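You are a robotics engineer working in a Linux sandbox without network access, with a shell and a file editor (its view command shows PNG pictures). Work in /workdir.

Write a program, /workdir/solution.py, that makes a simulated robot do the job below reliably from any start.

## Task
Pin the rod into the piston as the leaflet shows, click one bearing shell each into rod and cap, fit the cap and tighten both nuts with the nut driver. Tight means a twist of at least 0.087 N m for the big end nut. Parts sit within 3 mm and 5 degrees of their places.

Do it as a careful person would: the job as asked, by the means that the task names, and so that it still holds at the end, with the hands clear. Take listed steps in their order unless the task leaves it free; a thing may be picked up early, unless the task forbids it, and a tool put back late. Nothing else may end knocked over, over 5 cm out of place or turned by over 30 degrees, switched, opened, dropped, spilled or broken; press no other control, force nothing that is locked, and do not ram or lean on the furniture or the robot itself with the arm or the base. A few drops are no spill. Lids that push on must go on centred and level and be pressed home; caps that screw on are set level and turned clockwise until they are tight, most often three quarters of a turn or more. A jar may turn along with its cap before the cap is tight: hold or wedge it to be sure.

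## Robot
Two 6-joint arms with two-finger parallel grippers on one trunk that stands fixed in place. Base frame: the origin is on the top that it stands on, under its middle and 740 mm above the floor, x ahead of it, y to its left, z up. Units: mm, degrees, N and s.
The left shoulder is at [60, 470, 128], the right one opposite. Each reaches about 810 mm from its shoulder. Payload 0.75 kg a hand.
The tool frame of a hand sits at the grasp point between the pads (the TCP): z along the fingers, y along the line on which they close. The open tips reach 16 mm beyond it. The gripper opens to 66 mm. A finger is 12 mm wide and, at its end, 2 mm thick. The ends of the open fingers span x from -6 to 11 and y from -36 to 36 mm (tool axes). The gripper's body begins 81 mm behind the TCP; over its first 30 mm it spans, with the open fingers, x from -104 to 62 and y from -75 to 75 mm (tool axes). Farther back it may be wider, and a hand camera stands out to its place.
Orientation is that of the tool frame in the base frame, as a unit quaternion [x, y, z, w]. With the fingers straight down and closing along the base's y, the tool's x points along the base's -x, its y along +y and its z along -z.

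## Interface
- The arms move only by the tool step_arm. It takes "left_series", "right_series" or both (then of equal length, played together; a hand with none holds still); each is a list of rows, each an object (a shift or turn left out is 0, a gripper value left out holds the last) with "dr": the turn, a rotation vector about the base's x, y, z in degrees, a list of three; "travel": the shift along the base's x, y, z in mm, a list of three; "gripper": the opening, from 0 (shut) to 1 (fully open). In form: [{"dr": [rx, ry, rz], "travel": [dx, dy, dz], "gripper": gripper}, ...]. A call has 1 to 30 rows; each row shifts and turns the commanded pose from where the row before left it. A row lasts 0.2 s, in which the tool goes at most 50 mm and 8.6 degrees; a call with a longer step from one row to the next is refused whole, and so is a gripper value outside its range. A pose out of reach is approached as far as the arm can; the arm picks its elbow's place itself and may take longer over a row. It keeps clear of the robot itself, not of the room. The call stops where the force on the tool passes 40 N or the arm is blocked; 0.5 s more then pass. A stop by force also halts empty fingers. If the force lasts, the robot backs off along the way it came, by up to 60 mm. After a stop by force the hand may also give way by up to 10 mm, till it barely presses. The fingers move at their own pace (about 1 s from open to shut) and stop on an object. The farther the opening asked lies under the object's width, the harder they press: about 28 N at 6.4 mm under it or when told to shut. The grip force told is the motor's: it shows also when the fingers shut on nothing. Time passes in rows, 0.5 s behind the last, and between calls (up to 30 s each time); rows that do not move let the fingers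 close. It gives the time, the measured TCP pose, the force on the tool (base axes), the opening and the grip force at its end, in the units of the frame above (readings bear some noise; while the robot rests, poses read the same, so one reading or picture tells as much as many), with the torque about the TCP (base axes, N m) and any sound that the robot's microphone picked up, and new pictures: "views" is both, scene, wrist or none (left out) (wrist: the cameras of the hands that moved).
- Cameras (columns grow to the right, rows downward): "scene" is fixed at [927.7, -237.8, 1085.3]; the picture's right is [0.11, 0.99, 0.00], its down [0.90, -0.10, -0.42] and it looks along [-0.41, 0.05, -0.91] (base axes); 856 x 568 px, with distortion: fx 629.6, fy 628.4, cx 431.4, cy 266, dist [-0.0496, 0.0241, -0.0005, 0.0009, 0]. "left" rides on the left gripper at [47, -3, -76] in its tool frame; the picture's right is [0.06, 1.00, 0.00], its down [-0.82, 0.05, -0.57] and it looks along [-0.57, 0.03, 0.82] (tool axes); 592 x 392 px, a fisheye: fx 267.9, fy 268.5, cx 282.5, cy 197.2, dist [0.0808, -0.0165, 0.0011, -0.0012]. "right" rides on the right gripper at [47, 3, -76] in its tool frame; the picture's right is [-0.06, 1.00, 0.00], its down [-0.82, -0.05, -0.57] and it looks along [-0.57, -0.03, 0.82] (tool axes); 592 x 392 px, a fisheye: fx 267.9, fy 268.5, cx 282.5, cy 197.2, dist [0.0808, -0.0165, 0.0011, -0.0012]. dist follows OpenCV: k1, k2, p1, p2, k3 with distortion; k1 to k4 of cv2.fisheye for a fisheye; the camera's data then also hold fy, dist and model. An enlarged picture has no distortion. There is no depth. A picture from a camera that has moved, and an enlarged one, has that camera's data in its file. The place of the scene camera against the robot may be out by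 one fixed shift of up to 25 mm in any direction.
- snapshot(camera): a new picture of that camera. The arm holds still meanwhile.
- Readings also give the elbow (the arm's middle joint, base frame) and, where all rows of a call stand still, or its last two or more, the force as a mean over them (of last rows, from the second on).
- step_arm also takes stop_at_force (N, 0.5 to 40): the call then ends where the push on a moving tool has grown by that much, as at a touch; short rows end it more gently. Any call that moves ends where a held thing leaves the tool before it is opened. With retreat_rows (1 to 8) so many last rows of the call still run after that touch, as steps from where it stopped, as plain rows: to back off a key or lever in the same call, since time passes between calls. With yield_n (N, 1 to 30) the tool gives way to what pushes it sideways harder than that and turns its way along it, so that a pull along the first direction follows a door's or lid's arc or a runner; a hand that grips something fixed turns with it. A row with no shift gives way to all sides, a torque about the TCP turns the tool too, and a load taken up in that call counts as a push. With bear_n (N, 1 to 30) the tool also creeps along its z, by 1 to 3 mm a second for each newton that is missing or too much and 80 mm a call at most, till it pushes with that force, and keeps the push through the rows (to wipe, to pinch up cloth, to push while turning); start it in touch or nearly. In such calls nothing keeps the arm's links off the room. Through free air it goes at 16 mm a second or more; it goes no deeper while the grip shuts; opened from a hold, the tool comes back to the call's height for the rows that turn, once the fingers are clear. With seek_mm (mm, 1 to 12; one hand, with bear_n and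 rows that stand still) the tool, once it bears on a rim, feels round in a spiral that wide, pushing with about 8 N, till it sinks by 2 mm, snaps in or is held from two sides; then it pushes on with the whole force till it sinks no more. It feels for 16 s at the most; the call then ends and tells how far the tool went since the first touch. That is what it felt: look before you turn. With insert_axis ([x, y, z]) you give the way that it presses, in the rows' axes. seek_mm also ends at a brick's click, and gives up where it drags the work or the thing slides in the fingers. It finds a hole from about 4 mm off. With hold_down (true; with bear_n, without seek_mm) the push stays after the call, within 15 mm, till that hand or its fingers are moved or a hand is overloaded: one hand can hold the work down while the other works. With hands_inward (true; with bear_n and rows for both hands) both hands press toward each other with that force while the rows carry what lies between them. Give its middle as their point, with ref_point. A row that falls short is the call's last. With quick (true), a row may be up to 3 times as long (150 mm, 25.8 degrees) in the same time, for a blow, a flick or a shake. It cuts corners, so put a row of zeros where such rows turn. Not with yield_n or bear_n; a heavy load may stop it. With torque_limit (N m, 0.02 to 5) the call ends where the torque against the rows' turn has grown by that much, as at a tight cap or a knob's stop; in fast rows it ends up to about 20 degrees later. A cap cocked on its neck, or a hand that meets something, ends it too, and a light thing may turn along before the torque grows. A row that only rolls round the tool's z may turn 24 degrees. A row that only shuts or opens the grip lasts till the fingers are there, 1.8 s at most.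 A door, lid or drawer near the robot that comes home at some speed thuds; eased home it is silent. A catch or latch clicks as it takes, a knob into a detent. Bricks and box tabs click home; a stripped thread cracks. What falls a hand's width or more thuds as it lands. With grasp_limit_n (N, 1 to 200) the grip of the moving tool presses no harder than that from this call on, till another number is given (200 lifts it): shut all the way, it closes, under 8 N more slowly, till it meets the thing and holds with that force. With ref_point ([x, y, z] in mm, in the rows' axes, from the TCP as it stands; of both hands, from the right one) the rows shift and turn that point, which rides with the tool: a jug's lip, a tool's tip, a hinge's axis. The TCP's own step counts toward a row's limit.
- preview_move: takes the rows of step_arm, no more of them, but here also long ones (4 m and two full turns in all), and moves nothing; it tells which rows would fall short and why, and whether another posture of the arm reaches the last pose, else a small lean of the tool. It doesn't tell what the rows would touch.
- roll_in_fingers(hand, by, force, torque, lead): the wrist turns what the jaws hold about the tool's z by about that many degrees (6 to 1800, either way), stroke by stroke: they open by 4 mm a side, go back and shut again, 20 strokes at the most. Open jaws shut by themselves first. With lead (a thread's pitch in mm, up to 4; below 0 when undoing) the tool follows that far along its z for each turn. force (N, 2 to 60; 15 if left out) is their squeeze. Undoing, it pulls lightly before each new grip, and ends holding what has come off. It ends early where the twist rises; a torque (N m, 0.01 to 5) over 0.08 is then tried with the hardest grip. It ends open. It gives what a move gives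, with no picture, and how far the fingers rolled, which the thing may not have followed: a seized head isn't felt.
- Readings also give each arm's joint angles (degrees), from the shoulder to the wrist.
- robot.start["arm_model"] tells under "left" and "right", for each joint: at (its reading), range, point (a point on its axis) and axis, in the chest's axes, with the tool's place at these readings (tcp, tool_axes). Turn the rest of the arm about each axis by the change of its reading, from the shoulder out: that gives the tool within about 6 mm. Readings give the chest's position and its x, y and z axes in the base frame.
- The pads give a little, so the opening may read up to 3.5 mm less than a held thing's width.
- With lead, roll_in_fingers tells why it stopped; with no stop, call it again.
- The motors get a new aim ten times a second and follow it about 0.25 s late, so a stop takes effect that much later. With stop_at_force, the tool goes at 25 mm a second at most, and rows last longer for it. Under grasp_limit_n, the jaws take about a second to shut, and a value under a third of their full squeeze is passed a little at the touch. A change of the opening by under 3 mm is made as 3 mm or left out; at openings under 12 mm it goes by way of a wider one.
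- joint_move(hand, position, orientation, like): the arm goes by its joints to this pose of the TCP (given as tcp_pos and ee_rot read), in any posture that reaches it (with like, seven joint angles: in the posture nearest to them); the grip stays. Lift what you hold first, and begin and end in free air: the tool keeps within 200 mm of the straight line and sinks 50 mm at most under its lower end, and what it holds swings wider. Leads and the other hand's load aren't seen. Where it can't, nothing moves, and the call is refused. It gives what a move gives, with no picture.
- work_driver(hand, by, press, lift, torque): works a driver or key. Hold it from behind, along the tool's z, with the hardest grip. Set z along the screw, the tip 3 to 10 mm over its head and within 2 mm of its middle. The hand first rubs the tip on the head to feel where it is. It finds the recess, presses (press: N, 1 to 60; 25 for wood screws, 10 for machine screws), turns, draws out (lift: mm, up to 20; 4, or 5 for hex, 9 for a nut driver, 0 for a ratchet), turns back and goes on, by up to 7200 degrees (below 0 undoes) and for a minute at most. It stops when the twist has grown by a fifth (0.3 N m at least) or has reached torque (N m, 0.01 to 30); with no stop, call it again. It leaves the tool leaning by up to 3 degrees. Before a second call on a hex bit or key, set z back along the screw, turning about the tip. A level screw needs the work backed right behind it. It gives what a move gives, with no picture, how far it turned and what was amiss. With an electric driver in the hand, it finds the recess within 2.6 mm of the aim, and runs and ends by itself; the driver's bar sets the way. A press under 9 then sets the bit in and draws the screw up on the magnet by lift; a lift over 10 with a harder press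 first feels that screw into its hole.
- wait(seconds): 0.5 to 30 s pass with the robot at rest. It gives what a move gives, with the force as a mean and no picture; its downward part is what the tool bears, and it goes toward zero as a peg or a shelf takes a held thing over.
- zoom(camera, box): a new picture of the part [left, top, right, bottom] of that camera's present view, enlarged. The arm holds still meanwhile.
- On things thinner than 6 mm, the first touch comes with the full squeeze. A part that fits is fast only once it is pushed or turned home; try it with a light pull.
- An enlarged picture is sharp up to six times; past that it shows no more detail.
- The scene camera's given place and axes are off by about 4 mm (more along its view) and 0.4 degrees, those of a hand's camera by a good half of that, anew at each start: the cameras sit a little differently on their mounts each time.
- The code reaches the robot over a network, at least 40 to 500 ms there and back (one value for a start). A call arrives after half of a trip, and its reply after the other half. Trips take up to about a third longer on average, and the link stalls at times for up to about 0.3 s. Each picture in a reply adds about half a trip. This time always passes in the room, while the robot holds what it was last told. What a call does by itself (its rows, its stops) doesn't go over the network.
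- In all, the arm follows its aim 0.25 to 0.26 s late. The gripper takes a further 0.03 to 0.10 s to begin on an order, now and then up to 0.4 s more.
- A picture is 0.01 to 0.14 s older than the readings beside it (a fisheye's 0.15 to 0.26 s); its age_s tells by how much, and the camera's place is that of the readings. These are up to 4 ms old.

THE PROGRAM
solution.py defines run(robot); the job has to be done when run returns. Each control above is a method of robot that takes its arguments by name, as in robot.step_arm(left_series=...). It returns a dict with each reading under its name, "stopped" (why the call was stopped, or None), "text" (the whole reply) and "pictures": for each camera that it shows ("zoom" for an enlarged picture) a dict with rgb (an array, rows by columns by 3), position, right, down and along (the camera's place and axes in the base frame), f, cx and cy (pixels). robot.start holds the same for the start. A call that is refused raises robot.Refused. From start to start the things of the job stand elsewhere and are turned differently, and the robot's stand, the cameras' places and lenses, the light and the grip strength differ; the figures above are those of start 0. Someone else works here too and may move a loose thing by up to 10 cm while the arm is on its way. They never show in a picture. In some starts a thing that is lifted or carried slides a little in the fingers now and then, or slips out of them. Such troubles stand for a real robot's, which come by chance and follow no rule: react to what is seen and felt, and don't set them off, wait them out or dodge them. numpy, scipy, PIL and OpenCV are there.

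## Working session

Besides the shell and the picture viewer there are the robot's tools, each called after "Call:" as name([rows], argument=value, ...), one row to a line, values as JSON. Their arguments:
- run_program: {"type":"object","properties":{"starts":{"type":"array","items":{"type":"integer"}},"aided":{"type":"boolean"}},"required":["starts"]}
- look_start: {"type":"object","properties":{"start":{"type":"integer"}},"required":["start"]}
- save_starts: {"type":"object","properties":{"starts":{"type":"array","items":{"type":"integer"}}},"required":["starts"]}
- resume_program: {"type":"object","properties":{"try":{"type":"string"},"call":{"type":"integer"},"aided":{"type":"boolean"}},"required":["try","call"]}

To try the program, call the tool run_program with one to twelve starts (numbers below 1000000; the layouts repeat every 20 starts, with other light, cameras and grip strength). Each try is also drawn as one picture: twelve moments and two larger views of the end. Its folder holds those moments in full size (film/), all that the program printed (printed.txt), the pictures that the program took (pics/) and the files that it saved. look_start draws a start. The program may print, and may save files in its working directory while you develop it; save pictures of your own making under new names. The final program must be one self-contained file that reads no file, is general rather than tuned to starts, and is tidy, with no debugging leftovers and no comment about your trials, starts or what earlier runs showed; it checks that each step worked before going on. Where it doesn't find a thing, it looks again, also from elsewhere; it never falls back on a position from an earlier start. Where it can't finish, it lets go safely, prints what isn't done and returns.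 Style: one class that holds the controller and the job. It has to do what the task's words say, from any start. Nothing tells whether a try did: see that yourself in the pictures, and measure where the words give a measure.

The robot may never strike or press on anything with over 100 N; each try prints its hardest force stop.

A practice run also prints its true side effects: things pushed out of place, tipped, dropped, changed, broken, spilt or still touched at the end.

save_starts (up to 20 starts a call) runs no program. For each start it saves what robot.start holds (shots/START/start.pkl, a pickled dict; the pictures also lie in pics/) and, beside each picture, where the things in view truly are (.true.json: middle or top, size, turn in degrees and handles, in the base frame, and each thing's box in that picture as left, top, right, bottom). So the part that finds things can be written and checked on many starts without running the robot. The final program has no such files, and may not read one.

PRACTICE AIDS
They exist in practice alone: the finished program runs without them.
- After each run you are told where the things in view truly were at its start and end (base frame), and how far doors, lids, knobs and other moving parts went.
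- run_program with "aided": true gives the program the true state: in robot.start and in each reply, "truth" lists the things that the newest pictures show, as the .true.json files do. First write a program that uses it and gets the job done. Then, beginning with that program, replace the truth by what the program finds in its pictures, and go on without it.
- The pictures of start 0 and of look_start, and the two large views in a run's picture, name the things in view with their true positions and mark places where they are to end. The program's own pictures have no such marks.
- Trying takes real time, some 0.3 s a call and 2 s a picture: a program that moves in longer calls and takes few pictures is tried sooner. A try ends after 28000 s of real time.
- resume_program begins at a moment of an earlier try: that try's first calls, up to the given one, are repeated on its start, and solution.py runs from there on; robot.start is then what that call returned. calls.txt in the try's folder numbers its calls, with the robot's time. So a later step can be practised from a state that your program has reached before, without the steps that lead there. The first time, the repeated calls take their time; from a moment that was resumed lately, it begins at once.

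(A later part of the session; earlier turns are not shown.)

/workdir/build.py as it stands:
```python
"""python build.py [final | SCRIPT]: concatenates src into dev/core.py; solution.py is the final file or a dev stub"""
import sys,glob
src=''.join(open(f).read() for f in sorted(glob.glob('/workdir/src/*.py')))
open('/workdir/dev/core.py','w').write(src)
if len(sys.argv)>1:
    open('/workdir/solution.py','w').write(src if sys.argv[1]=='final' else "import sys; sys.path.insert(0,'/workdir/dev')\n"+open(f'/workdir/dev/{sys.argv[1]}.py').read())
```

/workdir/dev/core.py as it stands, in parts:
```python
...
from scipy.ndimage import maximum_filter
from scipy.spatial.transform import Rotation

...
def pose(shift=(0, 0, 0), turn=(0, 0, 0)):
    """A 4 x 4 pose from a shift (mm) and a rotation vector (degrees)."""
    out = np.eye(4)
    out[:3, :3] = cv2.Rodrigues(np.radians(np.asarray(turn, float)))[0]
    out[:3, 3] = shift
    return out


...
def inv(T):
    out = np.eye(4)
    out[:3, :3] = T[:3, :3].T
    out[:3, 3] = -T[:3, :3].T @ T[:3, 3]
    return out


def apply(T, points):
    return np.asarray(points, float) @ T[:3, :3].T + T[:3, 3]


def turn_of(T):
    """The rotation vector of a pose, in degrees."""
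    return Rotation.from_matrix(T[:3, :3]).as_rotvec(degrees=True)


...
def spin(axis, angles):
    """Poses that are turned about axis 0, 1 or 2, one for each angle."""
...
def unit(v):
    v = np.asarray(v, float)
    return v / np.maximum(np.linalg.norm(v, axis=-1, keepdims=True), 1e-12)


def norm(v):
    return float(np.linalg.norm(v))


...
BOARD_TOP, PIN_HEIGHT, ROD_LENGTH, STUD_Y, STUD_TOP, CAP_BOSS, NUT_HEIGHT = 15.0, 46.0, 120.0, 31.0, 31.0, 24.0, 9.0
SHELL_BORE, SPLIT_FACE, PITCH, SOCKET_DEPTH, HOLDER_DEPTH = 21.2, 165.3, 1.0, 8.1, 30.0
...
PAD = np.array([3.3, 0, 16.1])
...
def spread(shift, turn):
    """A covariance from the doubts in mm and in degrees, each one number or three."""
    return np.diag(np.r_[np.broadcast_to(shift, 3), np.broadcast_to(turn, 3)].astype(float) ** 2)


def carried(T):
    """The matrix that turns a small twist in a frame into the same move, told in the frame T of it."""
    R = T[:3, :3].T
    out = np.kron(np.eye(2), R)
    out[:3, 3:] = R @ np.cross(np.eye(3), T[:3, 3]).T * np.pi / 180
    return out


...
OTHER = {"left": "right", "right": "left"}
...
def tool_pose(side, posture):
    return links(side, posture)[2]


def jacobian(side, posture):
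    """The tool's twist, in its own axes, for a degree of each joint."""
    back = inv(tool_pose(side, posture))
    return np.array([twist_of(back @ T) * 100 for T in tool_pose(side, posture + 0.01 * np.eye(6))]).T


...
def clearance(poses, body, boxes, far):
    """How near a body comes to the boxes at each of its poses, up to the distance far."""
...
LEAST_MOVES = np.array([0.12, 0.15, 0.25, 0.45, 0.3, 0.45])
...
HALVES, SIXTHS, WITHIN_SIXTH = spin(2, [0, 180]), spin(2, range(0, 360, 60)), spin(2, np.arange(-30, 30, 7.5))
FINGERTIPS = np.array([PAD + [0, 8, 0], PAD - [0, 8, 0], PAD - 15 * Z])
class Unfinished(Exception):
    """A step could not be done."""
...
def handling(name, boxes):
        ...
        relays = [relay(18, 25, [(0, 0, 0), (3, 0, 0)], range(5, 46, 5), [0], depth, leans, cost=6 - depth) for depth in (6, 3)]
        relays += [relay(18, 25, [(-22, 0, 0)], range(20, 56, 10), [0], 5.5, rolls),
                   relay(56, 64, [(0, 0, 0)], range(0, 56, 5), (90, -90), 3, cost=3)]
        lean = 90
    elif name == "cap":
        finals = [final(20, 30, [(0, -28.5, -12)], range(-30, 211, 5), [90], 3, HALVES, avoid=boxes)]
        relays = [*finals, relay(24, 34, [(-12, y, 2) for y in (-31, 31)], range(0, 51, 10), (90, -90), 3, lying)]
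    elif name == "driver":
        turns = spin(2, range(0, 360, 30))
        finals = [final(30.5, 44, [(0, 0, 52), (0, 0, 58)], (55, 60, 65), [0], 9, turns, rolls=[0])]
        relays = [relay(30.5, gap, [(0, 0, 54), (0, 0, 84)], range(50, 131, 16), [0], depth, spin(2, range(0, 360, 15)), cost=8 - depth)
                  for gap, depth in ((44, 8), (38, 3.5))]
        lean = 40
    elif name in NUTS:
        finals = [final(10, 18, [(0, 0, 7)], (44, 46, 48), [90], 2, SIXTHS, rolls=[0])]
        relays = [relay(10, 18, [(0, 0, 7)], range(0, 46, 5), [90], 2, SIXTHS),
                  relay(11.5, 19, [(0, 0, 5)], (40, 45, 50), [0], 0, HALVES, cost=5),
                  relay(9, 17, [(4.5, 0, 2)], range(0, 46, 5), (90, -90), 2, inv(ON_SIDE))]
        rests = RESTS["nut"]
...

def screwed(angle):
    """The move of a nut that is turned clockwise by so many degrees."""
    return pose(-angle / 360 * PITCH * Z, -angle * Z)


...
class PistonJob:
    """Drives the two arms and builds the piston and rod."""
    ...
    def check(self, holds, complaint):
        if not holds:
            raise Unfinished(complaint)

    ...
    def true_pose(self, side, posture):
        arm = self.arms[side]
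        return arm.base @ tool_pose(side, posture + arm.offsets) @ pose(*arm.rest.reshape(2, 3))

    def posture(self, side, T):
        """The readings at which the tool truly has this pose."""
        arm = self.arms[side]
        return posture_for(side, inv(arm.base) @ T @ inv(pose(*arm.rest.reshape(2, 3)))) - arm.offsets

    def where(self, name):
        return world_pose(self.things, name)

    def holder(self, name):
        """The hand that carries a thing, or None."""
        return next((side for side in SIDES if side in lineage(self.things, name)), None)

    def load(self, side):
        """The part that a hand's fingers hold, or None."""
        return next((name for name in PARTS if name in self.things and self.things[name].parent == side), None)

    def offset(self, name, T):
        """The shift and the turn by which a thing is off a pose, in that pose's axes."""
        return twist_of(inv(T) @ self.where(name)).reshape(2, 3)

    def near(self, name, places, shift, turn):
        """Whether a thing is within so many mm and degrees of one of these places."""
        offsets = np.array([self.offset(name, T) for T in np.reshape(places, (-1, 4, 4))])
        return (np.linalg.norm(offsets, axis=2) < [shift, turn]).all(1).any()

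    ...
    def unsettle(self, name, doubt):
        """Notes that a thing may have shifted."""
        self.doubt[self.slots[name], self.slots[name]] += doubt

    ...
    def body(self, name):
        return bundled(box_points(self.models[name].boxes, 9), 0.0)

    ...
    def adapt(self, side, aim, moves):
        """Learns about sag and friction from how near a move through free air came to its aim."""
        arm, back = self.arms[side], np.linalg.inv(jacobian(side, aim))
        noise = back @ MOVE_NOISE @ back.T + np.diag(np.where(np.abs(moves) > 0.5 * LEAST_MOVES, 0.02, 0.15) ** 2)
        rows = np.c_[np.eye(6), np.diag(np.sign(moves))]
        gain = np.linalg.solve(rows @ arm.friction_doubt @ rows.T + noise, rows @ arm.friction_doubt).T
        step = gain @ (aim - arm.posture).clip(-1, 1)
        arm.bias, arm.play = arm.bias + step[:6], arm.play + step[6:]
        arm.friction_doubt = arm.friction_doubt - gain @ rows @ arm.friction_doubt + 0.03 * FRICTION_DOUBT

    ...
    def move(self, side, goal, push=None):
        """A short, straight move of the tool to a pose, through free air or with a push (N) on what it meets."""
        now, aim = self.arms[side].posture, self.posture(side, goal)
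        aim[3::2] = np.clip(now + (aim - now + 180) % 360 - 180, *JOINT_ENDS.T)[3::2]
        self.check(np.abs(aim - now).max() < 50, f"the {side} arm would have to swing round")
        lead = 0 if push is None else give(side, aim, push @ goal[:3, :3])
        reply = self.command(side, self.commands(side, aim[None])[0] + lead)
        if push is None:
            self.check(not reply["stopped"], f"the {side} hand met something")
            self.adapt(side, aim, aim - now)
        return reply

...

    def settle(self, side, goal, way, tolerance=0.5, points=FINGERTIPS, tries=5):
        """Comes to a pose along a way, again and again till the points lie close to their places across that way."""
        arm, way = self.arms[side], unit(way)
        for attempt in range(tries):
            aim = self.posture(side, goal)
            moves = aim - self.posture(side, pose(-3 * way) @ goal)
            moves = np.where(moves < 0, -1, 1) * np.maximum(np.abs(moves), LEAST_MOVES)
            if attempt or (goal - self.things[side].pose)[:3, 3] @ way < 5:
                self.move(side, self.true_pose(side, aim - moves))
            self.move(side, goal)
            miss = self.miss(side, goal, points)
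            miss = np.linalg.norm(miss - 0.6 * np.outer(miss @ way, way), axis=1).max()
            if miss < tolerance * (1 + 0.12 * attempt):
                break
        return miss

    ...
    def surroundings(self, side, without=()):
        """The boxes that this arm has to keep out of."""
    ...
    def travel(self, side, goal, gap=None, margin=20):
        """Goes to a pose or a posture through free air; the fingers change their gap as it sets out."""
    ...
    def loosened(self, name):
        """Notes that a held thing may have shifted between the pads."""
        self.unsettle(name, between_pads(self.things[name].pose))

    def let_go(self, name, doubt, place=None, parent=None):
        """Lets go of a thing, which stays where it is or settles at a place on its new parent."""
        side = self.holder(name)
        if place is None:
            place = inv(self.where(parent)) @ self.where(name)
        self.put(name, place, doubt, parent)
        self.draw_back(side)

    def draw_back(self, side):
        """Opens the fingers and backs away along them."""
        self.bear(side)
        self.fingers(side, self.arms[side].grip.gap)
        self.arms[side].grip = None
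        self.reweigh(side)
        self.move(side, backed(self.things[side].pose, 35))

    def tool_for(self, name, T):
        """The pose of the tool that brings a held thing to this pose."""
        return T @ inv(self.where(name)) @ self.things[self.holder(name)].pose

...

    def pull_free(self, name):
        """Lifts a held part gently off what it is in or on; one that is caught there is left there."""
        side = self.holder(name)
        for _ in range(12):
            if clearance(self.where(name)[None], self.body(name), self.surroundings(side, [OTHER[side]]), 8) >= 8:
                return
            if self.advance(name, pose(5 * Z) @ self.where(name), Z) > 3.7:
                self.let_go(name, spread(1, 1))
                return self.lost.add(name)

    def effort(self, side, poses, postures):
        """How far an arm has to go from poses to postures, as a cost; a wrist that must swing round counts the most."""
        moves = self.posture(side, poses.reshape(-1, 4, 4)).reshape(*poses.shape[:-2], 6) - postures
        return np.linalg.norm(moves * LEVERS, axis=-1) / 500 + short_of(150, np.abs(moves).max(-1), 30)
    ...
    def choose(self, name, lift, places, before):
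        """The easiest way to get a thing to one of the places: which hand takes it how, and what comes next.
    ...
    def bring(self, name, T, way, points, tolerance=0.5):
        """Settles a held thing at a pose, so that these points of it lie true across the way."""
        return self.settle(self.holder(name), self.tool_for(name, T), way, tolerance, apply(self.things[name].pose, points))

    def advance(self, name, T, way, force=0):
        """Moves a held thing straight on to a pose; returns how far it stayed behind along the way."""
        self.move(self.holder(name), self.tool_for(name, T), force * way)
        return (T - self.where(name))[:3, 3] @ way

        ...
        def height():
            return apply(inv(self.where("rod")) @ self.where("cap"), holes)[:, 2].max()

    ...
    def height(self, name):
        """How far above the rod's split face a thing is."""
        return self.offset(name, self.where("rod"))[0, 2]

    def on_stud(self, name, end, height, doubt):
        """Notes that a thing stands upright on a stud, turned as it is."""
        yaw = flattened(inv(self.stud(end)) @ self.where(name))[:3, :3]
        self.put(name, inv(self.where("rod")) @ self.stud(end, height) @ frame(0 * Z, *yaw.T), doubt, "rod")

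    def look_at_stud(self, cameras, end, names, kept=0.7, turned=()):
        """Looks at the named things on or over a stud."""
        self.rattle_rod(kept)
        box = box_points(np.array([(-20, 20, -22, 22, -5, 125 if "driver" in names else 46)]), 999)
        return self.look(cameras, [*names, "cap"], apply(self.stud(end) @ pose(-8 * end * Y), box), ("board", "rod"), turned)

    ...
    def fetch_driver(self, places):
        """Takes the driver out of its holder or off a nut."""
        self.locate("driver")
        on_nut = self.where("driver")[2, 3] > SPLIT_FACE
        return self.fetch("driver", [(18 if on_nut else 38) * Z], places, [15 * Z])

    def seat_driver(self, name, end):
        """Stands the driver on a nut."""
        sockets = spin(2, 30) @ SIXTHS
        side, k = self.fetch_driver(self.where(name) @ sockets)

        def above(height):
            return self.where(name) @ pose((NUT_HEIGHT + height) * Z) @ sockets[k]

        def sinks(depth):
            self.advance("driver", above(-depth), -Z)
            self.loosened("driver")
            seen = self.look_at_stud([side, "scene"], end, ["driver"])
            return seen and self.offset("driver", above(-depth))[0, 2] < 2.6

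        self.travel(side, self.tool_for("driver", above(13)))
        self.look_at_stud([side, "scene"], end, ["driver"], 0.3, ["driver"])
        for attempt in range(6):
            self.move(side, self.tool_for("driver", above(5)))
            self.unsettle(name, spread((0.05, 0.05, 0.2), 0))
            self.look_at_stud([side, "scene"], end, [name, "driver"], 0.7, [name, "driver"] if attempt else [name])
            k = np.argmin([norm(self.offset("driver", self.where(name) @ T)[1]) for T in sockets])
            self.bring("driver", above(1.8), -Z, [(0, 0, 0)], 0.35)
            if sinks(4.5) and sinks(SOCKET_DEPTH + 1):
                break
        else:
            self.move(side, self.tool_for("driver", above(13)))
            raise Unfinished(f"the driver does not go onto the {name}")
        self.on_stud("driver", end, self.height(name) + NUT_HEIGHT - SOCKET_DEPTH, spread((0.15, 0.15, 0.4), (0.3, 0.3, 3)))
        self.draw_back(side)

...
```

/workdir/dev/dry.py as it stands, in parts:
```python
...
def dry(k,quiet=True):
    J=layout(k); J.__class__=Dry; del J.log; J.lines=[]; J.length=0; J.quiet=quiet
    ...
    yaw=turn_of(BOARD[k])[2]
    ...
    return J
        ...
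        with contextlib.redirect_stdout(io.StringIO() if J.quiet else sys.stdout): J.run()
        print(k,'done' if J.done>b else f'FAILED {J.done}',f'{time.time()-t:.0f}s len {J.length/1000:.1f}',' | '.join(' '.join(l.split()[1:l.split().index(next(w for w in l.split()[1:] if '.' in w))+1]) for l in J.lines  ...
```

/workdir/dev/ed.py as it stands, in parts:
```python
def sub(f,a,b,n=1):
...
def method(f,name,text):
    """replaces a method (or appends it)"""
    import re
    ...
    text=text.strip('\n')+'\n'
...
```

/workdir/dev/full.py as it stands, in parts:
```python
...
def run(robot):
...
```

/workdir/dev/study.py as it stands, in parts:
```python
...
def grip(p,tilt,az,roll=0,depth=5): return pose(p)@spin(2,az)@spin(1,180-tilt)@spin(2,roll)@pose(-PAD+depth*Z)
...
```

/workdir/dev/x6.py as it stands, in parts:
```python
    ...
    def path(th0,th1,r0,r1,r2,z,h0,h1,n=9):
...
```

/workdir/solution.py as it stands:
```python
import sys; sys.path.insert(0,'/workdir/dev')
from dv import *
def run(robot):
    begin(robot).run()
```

```bash
cd /workdir/dev; python - <<'E'
from ed import *
sub('a',"from scipy.spatial.transform","from scipy.optimize import nnls\nfrom scipy.spatial.transform")
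sub('e','''        turns = spin(2, range(0, 360, 30))
        finals = [final(30.5, 44, [(0, 0, 52), (0, 0, 58)], (55, 60, 65), [0], 9, turns, rolls=[0])]
''','''        finals = [final(30.5, 44, [(0, 0, 52), (0, 0, 58)], (55, 60, 65), [0], 9, spin(2, turn) @ SIXTHS, rolls=[0], cost=cost)
                  for turn, cost in ((0, 0), (30, 8))]
''')
sub('e',"arm.bias, arm.play = arm.bias + step[:6], arm.play + step[6:]","arm.bias, arm.play = arm.bias + step[:6], (arm.play + step[6:]).clip(-0.35, 0.35)")
sub('e','''            self.adapt(side, aim, aim - now)
''','''            if norm(self.miss(side, goal, PAD)) < 7:
                self.adapt(side, aim, aim - now)
''')
method('e','settle','''
    def settle(self, side, goal, way, tolerance=0.5, points=FINGERTIPS, tries=5):
        """Comes to a pose along a way, again and again till the points lie close to their places across that way."""
        way = unit(way)
        for attempt in range(tries):
            aim = self.posture(side, goal)
            if attempt or (goal - self.things[side].pose)[:3, 3] @ way < 5:
                self.move(side, self.true_pose(side, aim - run_up(side, aim, 3 * way @ goal[:3, :3])))
            self.move(side, goal)
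            miss = self.miss(side, goal, points)
            self.check(norm(miss.mean(0)) < 8 or not attempt, f"the {side} hand is held back")
            if np.linalg.norm(miss - 0.72 * np.outer(miss @ way, way), axis=1).max() < tolerance * (1 + 0.12 * attempt):
                break
        return norm(miss.mean(0))
''')
sub('e','''def screwed(angle):''','''def run_up(side, posture, shift):
    """Moves of the joints that shift the pads about so, in the tool's axes, each large enough to get through its friction."""
    motion = jacobian(side, posture)
    back = np.linalg.inv(motion)
    least = np.sqrt(np.diag(back @ spread(0.48, 0.19) @ back.T)).clip(LEAST_MOVES, 1.2)
    signs = np.where(back[:, :3] @ shift < 0, -1, 1)
    motion = carried(pose(PAD)) @ motion * signs
    more = nnls(np.r_[motion, 0.3 * np.eye(6)], np.r_[np.r_[shift, 0, 0, 0] - motion @ least, np.zeros(6)])[0]
    return signs * (least + more)


def screwed(angle):''')
method('f','pull_free','''
    def pull_free(self, name):
        """Lifts a held part gently off what it is in or on; one that is caught there is left there."""
        side, sticks = self.holder(name), 0
        for _ in range(13):
            if clearance(self.where(name)[None], self.body(name), self.surroundings(side, [OTHER[side]]), 8) >= 8:
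                return
            step = 5 + 3 * sticks
            sticks = sticks + 1 if self.advance(name, pose(step * Z) @ self.where(name), Z) > 0.75 * step else 0
            if sticks == 2:
                self.let_go(name, spread(1, 1))
                return self.lost.add(name)
''')
method('g','seat_driver','''
    def square_driver(self):
        """Notes that the held driver lies square between the pads, if their gap shows that they have its flats."""
        driver = self.things["driver"]
        on_flats = self.arms[driver.parent].gap < 28.3
        if on_flats:
            across = inv(driver.pose)[:3, 1]
            driver.pose = driver.pose @ spin(2, (np.degrees(np.arctan2(-across[0], across[1])) + 30) % 60 - 30)
        return on_flats

    def seat_driver(self, name, end):
        """Stands the driver on a nut."""
        sockets = spin(2, 30) @ SIXTHS

        def above(height):
            return self.where(name) @ pose((NUT_HEIGHT + height) * Z) @ sockets[k]

        def lines_up(names, kept):
            turned = [other for other in names if other != "driver" or not self.square_driver()]
            self.look_at_stud([side, "scene"], end, names, kept, turned)
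            self.square_driver()
            return abs(self.offset("driver", above(0))[1, 2]) < 12

        def sinks(depth):
            self.advance("driver", above(-depth), -Z)
            self.loosened("driver")
            seen = self.look_at_stud([side, "scene"], end, ["driver"])
            return seen and self.offset("driver", above(-depth))[0, 2] < 2.6

        for _ in range(8):
            side, k = self.fetch_driver(self.where(name) @ sockets)
            self.square_driver()
            if not self.near("driver", above(5), 12, 12):
                self.travel(side, self.tool_for("driver", above(13)))
                if not lines_up(["driver"], 0.3):
                    continue
            self.move(side, self.tool_for("driver", above(5)))
            self.unsettle(name, spread((0.05, 0.05, 0.2), 0))
            if lines_up([name, "driver"], 0.7):
                self.bring("driver", above(1.8), -Z, [(0, 0, 0)], 0.35)
                if sinks(4.5) and sinks(SOCKET_DEPTH + 1):
                    break
            self.move(side, pose((10 - self.offset("driver", above(0))[0, 2]) * Z) @ self.things[side].pose)
        else:
            raise Unfinished(f"the driver does not go onto the {name}")
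        self.on_stud("driver", end, self.height(name) + NUT_HEIGHT - SOCKET_DEPTH, spread((0.15, 0.15, 0.4), (0.3, 0.3, 3)))
        self.draw_back(side)
''')
E
cd ..; grep -n "settle(" src/*.py | cut -c1-170; grep -n "^def carried" -A8 src/*.py; python build.py; cd dev; cat > /tmp/p62.py <<'E'
import sys; sys.path.insert(0,'/workdir/dev')
from off import *
M=[]
for f in sorted(glob.glob('/workdir/runs/067_start*/moves.pkl')):
    f=open(f,'rb')
    while True:
        try: m=pickle.load(f)
        except EOFError: break
        if m['push'] is None: M.append(m)
rng=np.random.default_rng(0); R=[]
for i in rng.choice(len(M),600,replace=False):
    m=M[i]; s=m['side']; aim=m['aim']; T=tool_pose(s,aim); way=-Z if i%2 else T[:3,2]
    x=run_up(s,aim,3*way@T[:3,:3]); U=tool_pose(s,aim-x); d=apply(T,PAD)-apply(U,PAD); R.append([aim[2],d@way,norm(d-(d@way)*way),norm(turn_of(U@inv(T))),np.abs(x).max()])
R=np.array(R)
for a,b in ((0,35),(35,45),(45,60),(60,90),(90,180)):
    k=(R[:,0]>=a)&(R[:,0]<b); print(a,b,k.sum()); print(np.percentile(R[k,1:],[0,5,50,95,100],axis=0))
E
python /tmp/p62.py
```

```text
src/e_job.py:320:    def unsettle(self, name, doubt):
src/e_job.py:411:            self.unsettle(camera, spread(0.12, 0.02))
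src/e_job.py:457:            self.unsettle(name, spread(0.06, 0.06))
src/e_job.py:474:            self.unsettle(name, doubt(T) / 4)
src/e_job.py:512:                self.unsettle(name, spread(1.2, 1.5))
src/e_job.py:523:            self.unsettle(name, spread(0, (0, 0, 4)))
src/e_job.py:708:    def settle(self, side, goal, way, tolerance=0.5, points=FINGERTIPS, tries=5):
src/e_job.py:778:            self.unsettle(self.load(side), in_world(spread((0.2, 0.2, 1.2), 0.3), self.where(self.load(side))))
src/e_job.py:828:        self.unsettle(side + " rest", 3 * ARM_DOUBTS["rest"])
src/f_steps.py:31:            self.settle(side, backed(goal, 11), goal[:3, 2], 0.8)
src/f_steps.py:33:        reached = self.settle(side, goal, goal[:3, 2], 0.8) < 3
src/f_steps.py:38:            self.unsettle(name, spread(1.5, 2))
src/f_steps.py:58:        self.unsettle(name, between_pads(self.things[name].pose))
src/f_steps.py:440:        return self.settle(self.holder(name), self.tool_for(name, T), way, tolerance, apply(self.things[name].pose, points))
src/g_leaflet.py:110:            self.settle(side, self.where("piston") @ pose((max(out, 0) + 2) * X) @ T, X, 0.8)
src/g_leaflet.py:115:            self.unsettle("piston", spread((0.5, 0.5, 0.05), (0.1, 0.1, 1)))
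src/g_leaflet.py:162:        self.settle(side, pose(3 * Z) @ self.where(host) @ T, -Z, 0.8)
src/g_leaflet.py:169:        self.unsettle(host, spread((0.5, 0.5, 0.1), 0.3))
src/g_leaflet.py:310:            self.unsettle(name, spread((0.05, 0.05, 0.2), 0))
src/c_fit.py:20:def carried(T):
src/c_fit.py-21-    """The matrix that turns a small twist in a frame into the same move, told in the frame T of it."""
src/c_fit.py-22-    R = T[:3, :3].T
src/c_fit.py-23-    out = np.kron(np.eye(2), R)
src/c_fit.py-24-    out[:3, 3:] = R @ np.cross(np.eye(3), T[:3, 3]).T * np.pi / 180
src/c_fit.py-25-    return out
src/c_fit.py-26-
src/c_fit.py-27-
src/c_fit.py-28-def edge_rows(views, things, free, used, spacing):
0 35 11
[[2.91 0.06 0.35 1.41]
 [2.93 0.08 0.35 1.71]
 [2.99 0.14 0.82 4.27]
 [5.36 1.93 1.91 5.16]
 [6.16 1.93 2.75 5.16]]
35 45 131
[[2.96 0.   0.19 0.53]
 [2.97 0.02 0.19 0.54]
 [2.99 0.24 0.42 1.18]
 [3.93 1.85 0.64 1.51]
 [6.67 4.17 1.57 2.01]]
45 60 195
[[2.96 0.   0.05 0.45]
 [2.96 0.01 0.17 0.47]
 [2.99 0.12 0.34 1.08]
 [4.4  0.82 0.68 1.33]
 [4.86 1.42 0.94 1.92]]
60 90 211
[[2.95 0.   0.06 0.45]
 [2.99 0.01 0.21 0.45]
 [3.02 0.19 0.36 0.66]
 [3.62 1.52 0.69 1.45]
 [3.96 2.02 0.82 2.21]]
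90 180 52
[[2.98 0.01 0.1  0.45]
 [3.   0.03 0.2  0.45]
 [3.03 0.31 0.33 0.6 ]
 [3.61 1.27 0.57 1.26]
 [3.7  2.24 0.64 1.38]]
```

```bash
cd /workdir/dev; python - <<'E'
from ed import *
method('e','settle','''
    def settle(self, side, goal, way, tolerance=0.5, points=FINGERTIPS, lengthwise=0.4):
        """Comes to a pose along a way, again and again till the points lie close to their places; returns their miss.

        A miss along the way counts only by the share lengthwise.
        """
        way = unit(way)
        for attempt in range(5):
            aim = self.posture(side, goal)
            if attempt or (goal - self.things[side].pose)[:3, 3] @ way < 5:
                self.move(side, self.true_pose(side, aim - run_up(side, aim, 3 * way @ goal[:3, :3])))
            self.move(side, goal)
            miss = self.miss(side, goal, points)
            if attempt and norm(miss.mean(0)) > 8:
                self.arms[side].snags.append(aim)
                raise Unfinished(f"the {side} hand is held back")
            miss = np.linalg.norm(miss - (1 - lengthwise) * np.outer(miss @ way, way), axis=1).max()
            if miss < tolerance * (1 + 0.12 * attempt):
                break
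        return miss
''')
sub('f',"return self.settle(self.holder(name), self.tool_for(name, T), way, tolerance, apply(self.things[name].pose, points))","self.settle(self.holder(name), self.tool_for(name, T), way, tolerance, apply(self.things[name].pose, points), 0.28)")
E
cd ..; python build.py; cd dev; sed -i "s/' '.join(l.split()\[1:l.split().index(next(w for w in l.split()\[1:\] if '.' in w))+1\])/' '.join(l.split()[1:l.split().index(next(w for w in l.split()[1:] if '.' in w))+1])/" dry.py
(python dry.py 8-12 0,1,2,3,4,5,6,7,8,9 > /tmp/d1.txt 2>&1 &); python dry.py 8-12 10,11,12,13,14,15,16,17,18,19 > /tmp/d2.txt 2>&1; sleep 8; cat /tmp/d1.txt /tmp/d2.txt | cut -c1-260
```

```text
0 done 3s len 8.8 nut 2 ld 4.4 | nut 1 ls 15.1 | nut 1 ld 5.1 | driver ld 3.7 | driver ld 4.2 | driver ld 4.7
1 done 2s len 7.9 nut 2 ld 4.1 | nut 1 ld 5.6 | driver ld 4.0 | driver ld 4.1 | driver ld 4.9
2 done 3s len 8.6 nut 1 ls 14.2 | nut 1 ld 4.1 | nut 2 ld 5.5 | driver ld 3.7 | driver ld 4.2 | driver ld 4.7
3 done 4s len 8.6 nut 2 ls 14.2 | nut 2 ld 4.0 | nut 1 ls 15.1 | nut 1 ld 5.0 | driver ld 3.7 | driver ld 4.2 | driver ld 4.7
4 done 3s len 8.5 nut 1 ld 7.8 | nut 2 ls 15.1 | nut 2 ld 5.2 | driver ld 3.7 | driver ld 4.2 | driver ld 4.7
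5 done 4s len 10.8 nut 2 ls 14.2 | nut 2 ld 4.3 | nut 1 rs 14.3 | nut 1 rd 4.0 | driver ld 4.0 | driver rd 3.9 | driver ld 4.6
6 done 2s len 6.0 nut 1 ld 3.9 | nut 2 ld 9.6 | driver ld 3.7 | driver ld 4.1 | driver ld 4.6
7 done 8s len 10.2 nut 2 ls 14.2 | nut 2 ld 4.0 | nut 1 NONE 0.0 | nut 1 rd 5.1 | driver ld 3.7 | driver ld 3.6 | driver ld 4.4
8 done 4s len 8.9 nut 1 ls 14.2 | nut 1 ld 4.2 | nut 2 ls 15.1 | nut 2 ld 5.1 | driver ld 3.7 | driver ld 4.2 | driver ld 4.7
9 done 3s len 11.2 nut 2 ld 5.1 | nut 1 rs 14.5 | nut 1 rd 4.3 | driver ld 4.4 | driver rd 4.0 | driver ld 5.4
10 done 7s len 12.0 nut 2 rs 14.3 | nut 2 rd 5.2 | nut 1 rs 14.2 | nut 1 rd 4.4 | driver ld 5.2 | driver rd 3.6 | driver rh 9.2 | driver ld 2.2
11 done 10s len 12.1 nut 2 NONE 0.0 | nut 2 ld 4.7 | nut 1 ls 14.4 | nut 1 rd 4.2 | driver ld 4.5 | driver rd 3.8 | driver rh 9.0 | driver ld 2.4
12 done 2s len 10.1 nut 1 ld 4.1 | nut 2 rs 15.2 | nut 2 rd 5.4 | driver ld 3.7 | driver ld 3.6 | driver ld 4.4
13 done 3s len 8.4 nut 1 ld 4.1 | nut 2 ls 15.1 | nut 2 ld 5.4 | driver ld 3.7 | driver ld 4.2 | driver ld 4.7
14 done 2s len 8.3 nut 1 ld 7.1 | nut 2 ld 11.0 | driver ld 3.7 | driver ld 4.5 | driver ld 4.9
15 done 11s len 13.0 nut 1 rs 14.5 | nut 1 ld 4.2 | nut 2 NONE 0.0 | nut 2 rd 4.3 | driver ld 4.0 | driver rd 3.9 | driver ld 4.6
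16 done 18s len 12.0 nut 2 NONE 0.0 | nut 2 ld 4.3 | nut 1 NONE 0.0 | nut 1 ld 4.5 | driver ld 3.9 | driver rd 3.4 | driver ld 4.6
17 done 4s len 8.7 nut 2 ld 4.2 | nut 1 ls 15.5 | nut 1 ld 5.1 | driver ld 3.7 | driver ld 4.1 | driver ld 4.9
18 done 3s len 8.6 nut 2 ld 4.0 | nut 1 ls 15.1 | nut 1 ld 5.5 | driver ld 3.7 | driver ld 4.1 | driver ld 4.9
19 done 5s len 9.1 nut 1 ls 14.4 | nut 1 ld 3.9 | nut 2 ls 15.6 | nut 2 ld 5.1 | driver ld 3.7 | driver ld 4.2 | driver ld 4.7
```

```bash
cd /workdir/dev; cat > /tmp/p63.py <<'E'
import sys; sys.path.insert(0,'/workdir/dev')
from dry import *
import io,contextlib,copy
for k in map(int,sys.argv[1].split(',')):
    J=dry(k); J.things['piston'].pose=spin(2,180); J.things['rod'].pose=pose(166*Z); J.put('pin',pose(46*Z),spread(1,1),'piston'); J.put('shell 2',np.eye(4),spread(1,1),'rod'); J.put('shell 1',np.eye(4),spread(1,1),'cap'); J.put('cap',spin(0,180),spread(1,1),'rod')
    J.done=8; J.stop_at=11
    with contextlib.redirect_stdout(io.StringIO()): J.run()
    n2=min(NUTS,key=lambda n:J.where(n)[1,3]); d0=J.things['driver'].pose.copy(); out=[]
    for a in (0,15,30,45):
        for b in (0,15,30,45):
            J.things['driver'].pose=d0@spin(2,a)
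            places=J.where(n2)@spin(2,b)@spin(2,30)@SIXTHS
            c=PistonJob.choose(J,'driver',[18*Z],places,[15*Z]); i=c.costs.argmin()
            el=J.posture(c.side,places[c.best[i]]@c.grip.poses[i])[2] if not c.go else 0
            out.append(f"{c.side[0]}{'h' if c.go else ''}{c.costs.min():.0f}/{el:.0f}")
    print(k,' '.join(out),flush=True)
E
(python /tmp/p63.py 0,1,2,3,4,5,6,7,8,9 > /tmp/d1.txt 2>&1 &); python /tmp/p63.py 10,11,12,13,14,15,16,17,18,19 > /tmp/d2.txt 2>&1; sleep 3; cat /tmp/d1.txt /tmp/d2.txt | cut -c1-260
```

```text
0 l4/60 l4/51 l4/49 l4/48 l4/53 l4/51 l4/49 l4/48 l4/53 l4/51 l4/49 l5/55 l5/45 l4/51 l4/49 l5/48
1 l4/56 l4/50 l4/51 l4/52 l4/56 l4/50 l4/51 l4/52 l5/49 l4/50 l4/51 l5/59 l5/49 l4/50 l4/51 l5/43
2 l4/60 l4/51 l4/49 l4/48 l4/53 l4/51 l4/49 l4/48 l4/53 l4/51 l4/49 l5/55 l5/45 l4/51 l4/49 l5/48
3 l4/60 l4/51 l4/49 l4/48 l4/53 l4/51 l4/49 l4/48 l4/53 l4/51 l4/49 l5/55 l5/45 l4/51 l4/49 l5/48
4 l4/60 l4/51 l4/49 l4/48 l4/53 l4/51 l4/49 l4/48 l4/53 l4/51 l4/49 l5/55 l5/45 l4/51 l4/49 l5/48
5 r4/76 l4/50 r4/59 r4/77 r4/76 r4/69 r4/59 r4/77 r3/76 r3/69 r3/59 r4/77 r4/77 r3/71 r3/59 r4/77
6 l4/47 l4/51 l4/47 l4/51 l4/55 l4/51 l4/55 l4/51 l4/47 l4/51 l4/47 l5/51 l4/47 l4/51 l4/47 l6/43
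7 l4/51 l4/52 l4/56 l4/50 l4/51 l4/52 l4/56 l4/50 l4/51 l5/59 l5/49 l4/50 l4/51 l5/43 l5/49 l4/50
8 l4/60 l4/51 l4/49 l4/48 l4/53 l4/51 l4/49 l4/48 l4/53 l4/51 l4/49 l5/55 l5/45 l4/51 l4/49 l5/48
9 r4/55 r4/63 r4/66 r4/64 r4/62 r4/69 r5/71 r4/70 r5/67 r5/51 r6/72 r6/74 r4/62 r4/69 r4/66 r4/64
10 r4/75 r3/68 r4/60 r4/77 r4/74 r4/68 r3/74 r4/75 r3/74 r4/66 r3/72 r4/75 r3/74 r3/66 r3/72 r4/75
11 r4/86 r4/83 r4/74 r4/61 r4/86 r3/83 r3/74 r3/62 r4/86 r3/83 r3/75 r3/62 r4/86 r4/83 r4/74 r4/62
12 l4/51 l4/52 l4/56 l4/50 l4/51 l4/52 l4/56 l4/50 l4/51 l5/59 l5/49 l4/50 l4/51 l5/43 l5/49 l4/50
13 l4/60 l4/51 l4/49 l4/48 l4/53 l4/51 l4/49 l4/48 l4/53 l4/51 l4/49 l5/55 l5/45 l4/51 l4/49 l5/48
14 l4/56 l4/50 l4/51 l4/52 l4/56 l4/50 l4/51 l4/52 l4/49 l4/50 l4/51 l4/52 l5/49 l4/50 l4/51 l5/43
15 r4/76 l4/50 r4/59 r4/77 r4/76 r4/69 r4/59 r4/77 r3/76 r3/69 r3/59 r4/77 r4/77 r3/71 r3/59 r4/77
16 r3/91 r3/85 r3/75 r3/60 r4/91 r3/85 r3/75 r3/60 r4/91 l3/66 l3/74 l4/79 r3/91 r3/85 l3/75 l4/79
17 l4/56 l4/50 l4/51 l4/52 l4/56 l4/50 l4/51 l4/52 l5/49 l4/50 l4/51 l5/59 l5/49 l4/50 l4/51 l5/43
18 l4/56 l4/50 l4/51 l4/52 l4/56 l4/50 l4/51 l4/52 l5/49 l4/50 l4/51 l5/59 l5/49 l4/50 l4/51 l5/43
19 l4/60 l4/51 l4/49 l4/48 l4/53 l4/51 l4/49 l4/48 l4/53 l4/51 l4/49 l5/55 l5/45 l4/51 l4/49 l5/48
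```

```bash
cd /workdir; cat build.py; python - <<'E'
import ast,re,glob
src=''.join(open(f).read() for f in sorted(glob.glob('/workdir/src/*.py')))
t=ast.parse(src)
names=[]
for n in ast.walk(t):
    if isinstance(n,(ast.FunctionDef,ast.ClassDef)): names.append(n.name)
for n in t.body:
    if isinstance(n,ast.Assign):
        for x in ast.walk(n.targets[0]):
            if isinstance(x,ast.Name): names.append(x.id)
    if isinstance(n,(ast.Import,ast.ImportFrom)): names+= [a.asname or a.name for a in n.names]
for n in names:
    if len(re.findall(r'\b'+n+r'\b',src))<2: print('unused',n)
L=src.split('\n'); import collections
print(collections.Counter(min(len(l)//10*10,150) for l in L if len(l)>110)); print(len(L),len(src))
for n in ast.walk(t):
    if isinstance(n,ast.FunctionDef):
        used={x.id for x in ast.walk(n) if isinstance(x,ast.Name) and isinstance(x.ctx,ast.Load)}
        for a in n.args.args:
            if a.arg not in used and a.arg!='self': print('unused arg',n.name,a.arg)
        for x in ast.walk(n):
            if isinstance(x,ast.Name) and isinstance(x.ctx,ast.Store) and x.id not in used and x.id!='_': print('unused var',n.name,x.id)
E
awk 'length>125{print FILENAME":"FNR": "length}' src/*.py | wc -l; grep -n "#" src/*.py | grep -v "# ----" | cut -c1-200
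```

```text
"""python build.py [final | SCRIPT]: concatenates src into dev/core.py; solution.py is the final file or a dev stub"""
import sys,glob
src=''.join(open(f).read() for f in sorted(glob.glob('/workdir/src/*.py')))
open('/workdir/dev/core.py','w').write(src)
if len(sys.argv)>1:
    open('/workdir/solution.py','w').write(src if sys.argv[1]=='final' else "import sys; sys.path.insert(0,'/workdir/dev')\n"+open(f'/workdir/dev/{sys.argv[1]}.py').read())
unused __init__
Counter({110: 127, 120: 59, 130: 3, 140: 1})
2766 149063
16
src/b_models.py:4:# The world is the board's frame: its origin lies on the table under the piston's axis, x runs along
src/b_models.py:5:# the wrist pin away from the robot and y along the board towards the nut driver.
src/b_models.py:11:LOADS = {"piston": (3.4, 33), "rod": (4.0, -52), "pin": (0.8, 0), "cap": (1.6, -14), "driver": (0.6, 55)}  # N, and at which z
src/b_models.py:163:RESTS = {  # the poses in which a part lies on flat ground, each with the turn after which it looks the same
src/c_fit.py:4:# Things form a tree: each has a pose in the frame of its parent (None is the world) and a shape. A view
src/c_fit.py:5:# is a picture with the name of what carries its camera and the camera's pose on that.
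src/d_arm.py:4:# A posture is six joint angles in degrees, told as for the right arm. Functions of postures take any number of them.
src/e_job.py:17:LIMIT = 60  # what costs more than this is not tried
src/e_job.py:18:TWIST_GRIP = 10  # N; on the six-sided handle this carries well over the twist that makes a nut tight
```

```bash
cd /workdir; awk 'length>120{print FILENAME":"FNR":"length": "$0}' src/*.py | sed 's/^src\///' | cut -c1-200
```

```text
b_models.py:11:126: LOADS = {"piston": (3.4, 33), "rod": (4.0, -52), "pin": (0.8, 0), "cap": (1.6, -14), "driver": (0.6, 55)}  # N, and at which z
b_models.py:68:122:     shapes += [at("rod", block(-20.8, 20.8, -27.1, 27.1, 15, 42.7)), at("cap", block(-15.8, 15.8, -34.9, 34.9, 15, 18.3)),
b_models.py:95:123:                           *mirrored([(-23, 23, 22, 29, 15, 67), (-14, 14, 29, 36, 15, 67), (-20, 20, 29, 33, 15, 67)], 1)])
b_models.py:120:124:         shapes += [trimmed(boss, np.abs(boss.points[:, 1]) > 23.8), marking(hole, 2, 0, 1), marking(hole, 2, -CAP_BOSS, -1)]
b_models.py:168:122:     "driver": [(pose((0, 55, 13.8), 90 * X), 360)], "nut": [(np.eye(4), 60), (pose((0, -4.5, 5), 90 * Z) @ ON_SIDE, 180)]}
c_fit.py:29:125:     """For each view, the model edges that it should show, how they move with the free things and how far off they may be."""
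c_fit.py:163:123:         u, v, w = (apply(inv(camera) @ T, shape.points[index]) @ K.T).astype(np.float32).T[:, :, None] + offsets.T[:, None]
c_fit.py:237:122:     """The places where a picture differs from an earlier one, the clearest first, apart from the known sets of points."""
c_fit.py:252:125:     return dict(flat, rgb=cv2.undistort(np.ascontiguousarray(picture["rgb"]), K, np.array(picture.get("dist", np.zeros(5)))))
d_arm.py:174:121:     return np.min([clearance(base @ upper, ARM_BODIES[0], boxes, far), clearance(base @ fore, ARM_BODIES[1], boxes, far),
e_job.py:48:124:     room = np.full(len(poses), 2) if avoid is None else clearance(poses, hand_body(gap), obstacles([(np.eye(4), avoid)]), 2)
e_job.py:67:122:                   relay(18, 29, [(x, -9, 56) for x in (-20, 20)], range(0, 51, 10), [90], 3, HALVES, avoid=boxes, cost=5)]
e_job.py:77:128:         relays = [relay(18, 25, [(0, 0, 0), (3, 0, 0)], range(5, 46, 5), [0], depth, leans, cost=6 - depth) for depth in (6, 3)]
e_job.py:85:127:         finals = [final(30.5, 44, [(0, 0, 52), (0, 0, 58)], (55, 60, 65), [0], 9, spin(2, turn) @ SIXTHS, rolls=[0], cost=cost)
e_job.py:87:136:         relays = [relay(30.5, gap, [(0, 0, 54), (0, 0, 84)], range(50, 131, 16), [0], depth, spin(2, range(0, 360, 15)), cost=8 - depth)
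e_job.py:100:128:                   relay(2.5, 14, [(-22.3, 0, 4)], range(0, 51, 10), (90, -90), 3, spin(0, range(-60, 61, 20))[:, None] @ lying)]
e_job.py:114:123:     """For rows of heading, tilt, side tilt and roll, the tool's poses round a nut at a place, just clear of the ground."""
e_job.py:140:124:     return short_of(clearance(rest @ grip.poses, hand_body(grip.gap), obstacles([(np.eye(4), GROUND_BOXES[0])]), 3), 3, 0.8)
e_job.py:161:126:     """Moves of the joints that shift the pads about so, in the tool's axes, each large enough to get through its friction."""
e_job.py:315:121:         self.things[name] = Record(pose=T, parent=parent, shape=self.models[name].shape if name in self.models else None)
e_job.py:350:130:             found.append(fit([view], things, ["scene camera"], C @ spread(12, (0.4, 0.4, 2)) @ C.T + spread(1, 0.3), set(things)))
e_job.py:377:121:         for T, _ in search_plane(view.picture, self.where("scene camera"), shape, LEAFLET_LEAN, np.arange(-500, -180, 8),
e_job.py:387:126:         spots = [(score, place) for ground in (BOARD_TOP, 0) for score, place in brass_spots(view.picture, camera, ground + 5)
e_job.py:540:147:                 found += [(score, T) for T, score in search_plane(view.picture, camera, shape, pose(ground * Z) @ rest, xs, ys, yaws, tolerance, 4)
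e_job.py:564:121:         """Sends commanded postures as rows, some with a new gap; returns the last reply, early if a call was stopped."""
e_job.py:624:123:                                                            orientation=Rotation.from_matrix(T[:3, :3]).as_quat().tolist()))
e_job.py:664:121:         """The longest clockwise stroke round the z of a centre: the hand, its first pose on the centre and the angle."""
e_job.py:791:127:         """How awkward each pose of the tool is: near the end of a joint's range, near something, or where it failed before."""
e_job.py:816:124:             cost += 8 * (clearance(poses, bundled(sight[np.linalg.norm(sight - ahead, axis=1) > short], 6.0), boxes, 1) < 0)
f_steps.py:16:121:         """Comes up to a thing, looks at it and shuts the fingers on it, after they have sunk by so much onto the ground.
f_steps.py:95:121:             ends = [(giver, places @ held), (taker, places @ grip.poses[k]), (taker, backed(places @ grip.poses[k], 40))]
f_steps.py:97:123:             cost = short_of(joint_room(postures), 25, 10).sum(0) + self.effort(giver, ends[0][1], self.arms[giver].posture)
f_steps.py:101:123:             choices += [(c + self.crowding(taker, *postures[:, n]), k, places[n]) for c, n in sorted(zip(cost, good))[:10]]
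f_steps.py:193:122:         """Aims: for each hand and kind of grip, what it costs at least to bring a thing to one of the places, and how."""
f_steps.py:241:122:         plans = [Record(side=aim.side, grip=aim.grip, go=None, best=aim.best, costs=aim.costs + taking(aim.side, aim.grip)
f_steps.py:306:123:         """Moves a nut from a tight place to an open one, if a slanted grip costs less than the limit; tells whether so."""
f_steps.py:323:128:         """The cost of the best grip of a kind that is turned off its usual poses, the hand, the grip and its pose when shut."""
f_steps.py:332:126:             return (np.square(angles[:, :3] / (12, 45, 6)).sum(1) + short_of(clearance(poses, hand_body(gap), own, 3), 3, 0.8)
f_steps.py:338:123:         return Record(cost=cost + grip.costs.min(), side=side, grip=grip, open=inv(here) @ poses_for(angles)[0], shut=shut)
f_steps.py:341:127:         """Takes a part with the fingers askew, so that it turns square to them as they shut, if that costs under the limit."""
f_steps.py:343:124:         best = min((self.skewed_grip(side, name, grip) for side in SIDES for grip in kinds), key=lambda choice: choice.cost)
f_steps.py:380:124:         poses = [middle @ pose(turn=(x, y, 0)) @ inv(middle) @ self.where(name) for x in (-14, 0, 14) for y in (-14, 0, 14)]
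f_steps.py:407:122:         return bool(side) and self.rediscover(views, name, poses, functools.partial(in_world, spread(4.5, 5)), least=0.68)
f_steps.py:410:124:         """Where a part may lie: under where it was, where the scene camera shows something, and then all over the table."""
f_steps.py:420:136:             yield from [place for _, place in changed_spots(view.picture, self.backdrop.picture, self.where("scene camera"), known)[:4]]
f_steps.py:440:123:         self.settle(self.holder(name), self.tool_for(name, T), way, tolerance, apply(self.things[name].pose, points), 0.28)
f_steps.py:464:127:         """Brings the shut fingertips of the handier arm over a point of a thing; returns the arm and its pose on the thing."""
g_leaflet.py:207:121:         """The frame on the stud at the rod's end towards y (end 1) or away from it (-1), so far above the split face."""
g_leaflet.py:224:125:         return self.look(cameras, [*names, "cap"], apply(self.stud(end) @ pose(-8 * end * Y), box), ("board", "rod"), turned)
g_leaflet.py:318:124:         self.on_stud("driver", end, self.height(name) + NUT_HEIGHT - SOCKET_DEPTH, spread((0.15, 0.15, 0.4), (0.3, 0.3, 3)))
g_leaflet.py:322:121:         """Turns the driver on a nut, stroke by stroke, till the nut sits on the cap and the handle slips in the fingers.
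g_leaflet.py:344:127:             self.put(name, self.things["driver"].pose @ pose((SOCKET_DEPTH - NUT_HEIGHT) * Z, 30 * Z), spread(0.3, 0.2), "rod")
```

```bash
cd /workdir; cp -r src old/src_068a; for x in b_models.py:68 b_models.py:94 b_models.py:120 c_fit.py:163 d_arm.py:174 e_job.py:377 e_job.py:387 e_job.py:540 e_job.py:623 f_steps.py:241; do f=${x%:*}; n=${x#*:}; echo "-- $x"; sed -n "$((n-1)),$((n+2))p" src/$f; done; sed -n 348,351p src/e_job.py; sed -n 250,252p src/c_fit.py
```

```text
-- b_models.py:68
                   at("pin", prism(vee(16.4, 8.3, 31, 23), 0, s * 12, s * 20))]
    shapes += [at("rod", block(-20.8, 20.8, -27.1, 27.1, 15, 42.7)), at("cap", block(-15.8, 15.8, -34.9, 34.9, 15, 18.3)),
               at("driver", block(-20, 20, -20, 20, 15, 45), marking(arc(8.65), 2, 45, 1))]
    shapes += [at(name, prism(vee(29.3, 21.2, 37, 16), 0, -6, 6)) for name in ("shell 1", "shell 2")]
-- b_models.py:94
                          *mirrored([(10.9, 29, -16.5, 16.5, 15, 55), (10.9, 29, -11, 11, 15, 62),
                                     (20, 23, -25, 25, 15, 56)], 0),
                          *mirrored([(-23, 23, 22, 29, 15, 67), (-14, 14, 29, 36, 15, 67), (-20, 20, 29, 33, 15, 67)], 1)])

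-- b_models.py:120
        hole = arc(3.45, count=16, centre=(0, s * STUD_Y))
        shapes += [trimmed(boss, np.abs(boss.points[:, 1]) > 23.8), marking(hole, 2, 0, 1), marking(hole, 2, -CAP_BOSS, -1)]
    return model(shapes, [(-10, 10, -21, 21, -29, -22), *mirrored([(-10, 10, 21, 39, -CAP_BOSS, 0)], 1)])

-- c_fit.py:163
        bins = direction_bins(edge_pixels(picture, inv(camera) @ T, shape, index)[1])
        u, v, w = (apply(inv(camera) @ T, shape.points[index]) @ K.T).astype(np.float32).T[:, :, None] + offsets.T[:, None]
        w = np.maximum(w, 1)
        column, row = (u / w + 0.5).clip(0, width - 1).astype(int), (v / w + 0.5).clip(0, height - 1).astype(int)
-- d_arm.py:174
    upper, fore, tool = links(side, np.atleast_2d(postures))
    return np.min([clearance(base @ upper, ARM_BODIES[0], boxes, far), clearance(base @ fore, ARM_BODIES[1], boxes, far),
                   clearance(np.linalg.solve(fore, tool), hand_body(66), OWN_FOREARM, max(far - 20, 0)) + 20], 0)

-- e_job.py:377
        found, C, shape = [], carried(LEAFLET_LEAN), self.models["leaflet"].shape
        for T, _ in search_plane(view.picture, self.where("scene camera"), shape, LEAFLET_LEAN, np.arange(-500, -180, 8),
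                                 np.arange(-300, 301, 8), np.arange(-40, 41, 2), 2, 6):
            things["leaflet"] = Record(pose=T, parent=None, shape=shape)
-- e_job.py:387
        camera = self.where(view.carrier)
        spots = [(score, place) for ground in (BOARD_TOP, 0) for score, place in brass_spots(view.picture, camera, ground + 5)
                 if ground_at(place) == ground]
        taken, places = [self.where(name)[:3, 3] for name in known], []
-- e_job.py:540
                yaws += turn_of(flattened(last @ inv(rest)))[2]
                found += [(score, T) for T, score in search_plane(view.picture, camera, shape, pose(ground * Z) @ rest, xs, ys, yaws, tolerance, 4)
                          if ground_at(apply(T @ inv(rest), 0 * Z)) == ground]
        poses = [T for _, T in sorted(found, key=lambda pair: -pair[0])[:10]]
-- e_job.py:623
                like = np.insert(posture * JOINT_SIGNS[side], 2, 0).tolist()
                reply = self.take_in(self.robot.joint_move(hand=side, position=T[:3, 3].tolist(), like=like,
                                                           orientation=Rotation.from_matrix(T[:3, :3]).as_quat().tolist()))
                arm.command = tool_pose(side, arm.posture) if reply["stopped"] else T
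-- f_steps.py:241

        plans = [Record(side=aim.side, grip=aim.grip, go=None, best=aim.best, costs=aim.costs + taking(aim.side, aim.grip)
                        + self.effort(aim.side, here @ aim.grip.poses, aim.postures)) for aim in direct]
        starts = []
            things["scene camera"] = Record(pose=inv(board) @ camera, parent=None, shape=None)
            C = carried(things["scene camera"].pose)
            found.append(fit([view], things, ["scene camera"], C @ spread(12, (0.4, 0.4, 2)) @ C.T + spread(1, 0.3), set(things)))
        best = max(found, key=lambda result: result.score)
    K = np.array([[picture["f"], 0, picture["cx"]], [0, picture.get("fy", picture["f"]), picture["cy"]], [0, 0, 1]])
    flat = {key: value for key, value in picture.items() if key not in ("dist", "model", "tones")}
    return dict(flat, rgb=cv2.undistort(np.ascontiguousarray(picture["rgb"]), K, np.array(picture.get("dist", np.zeros(5)))))
```

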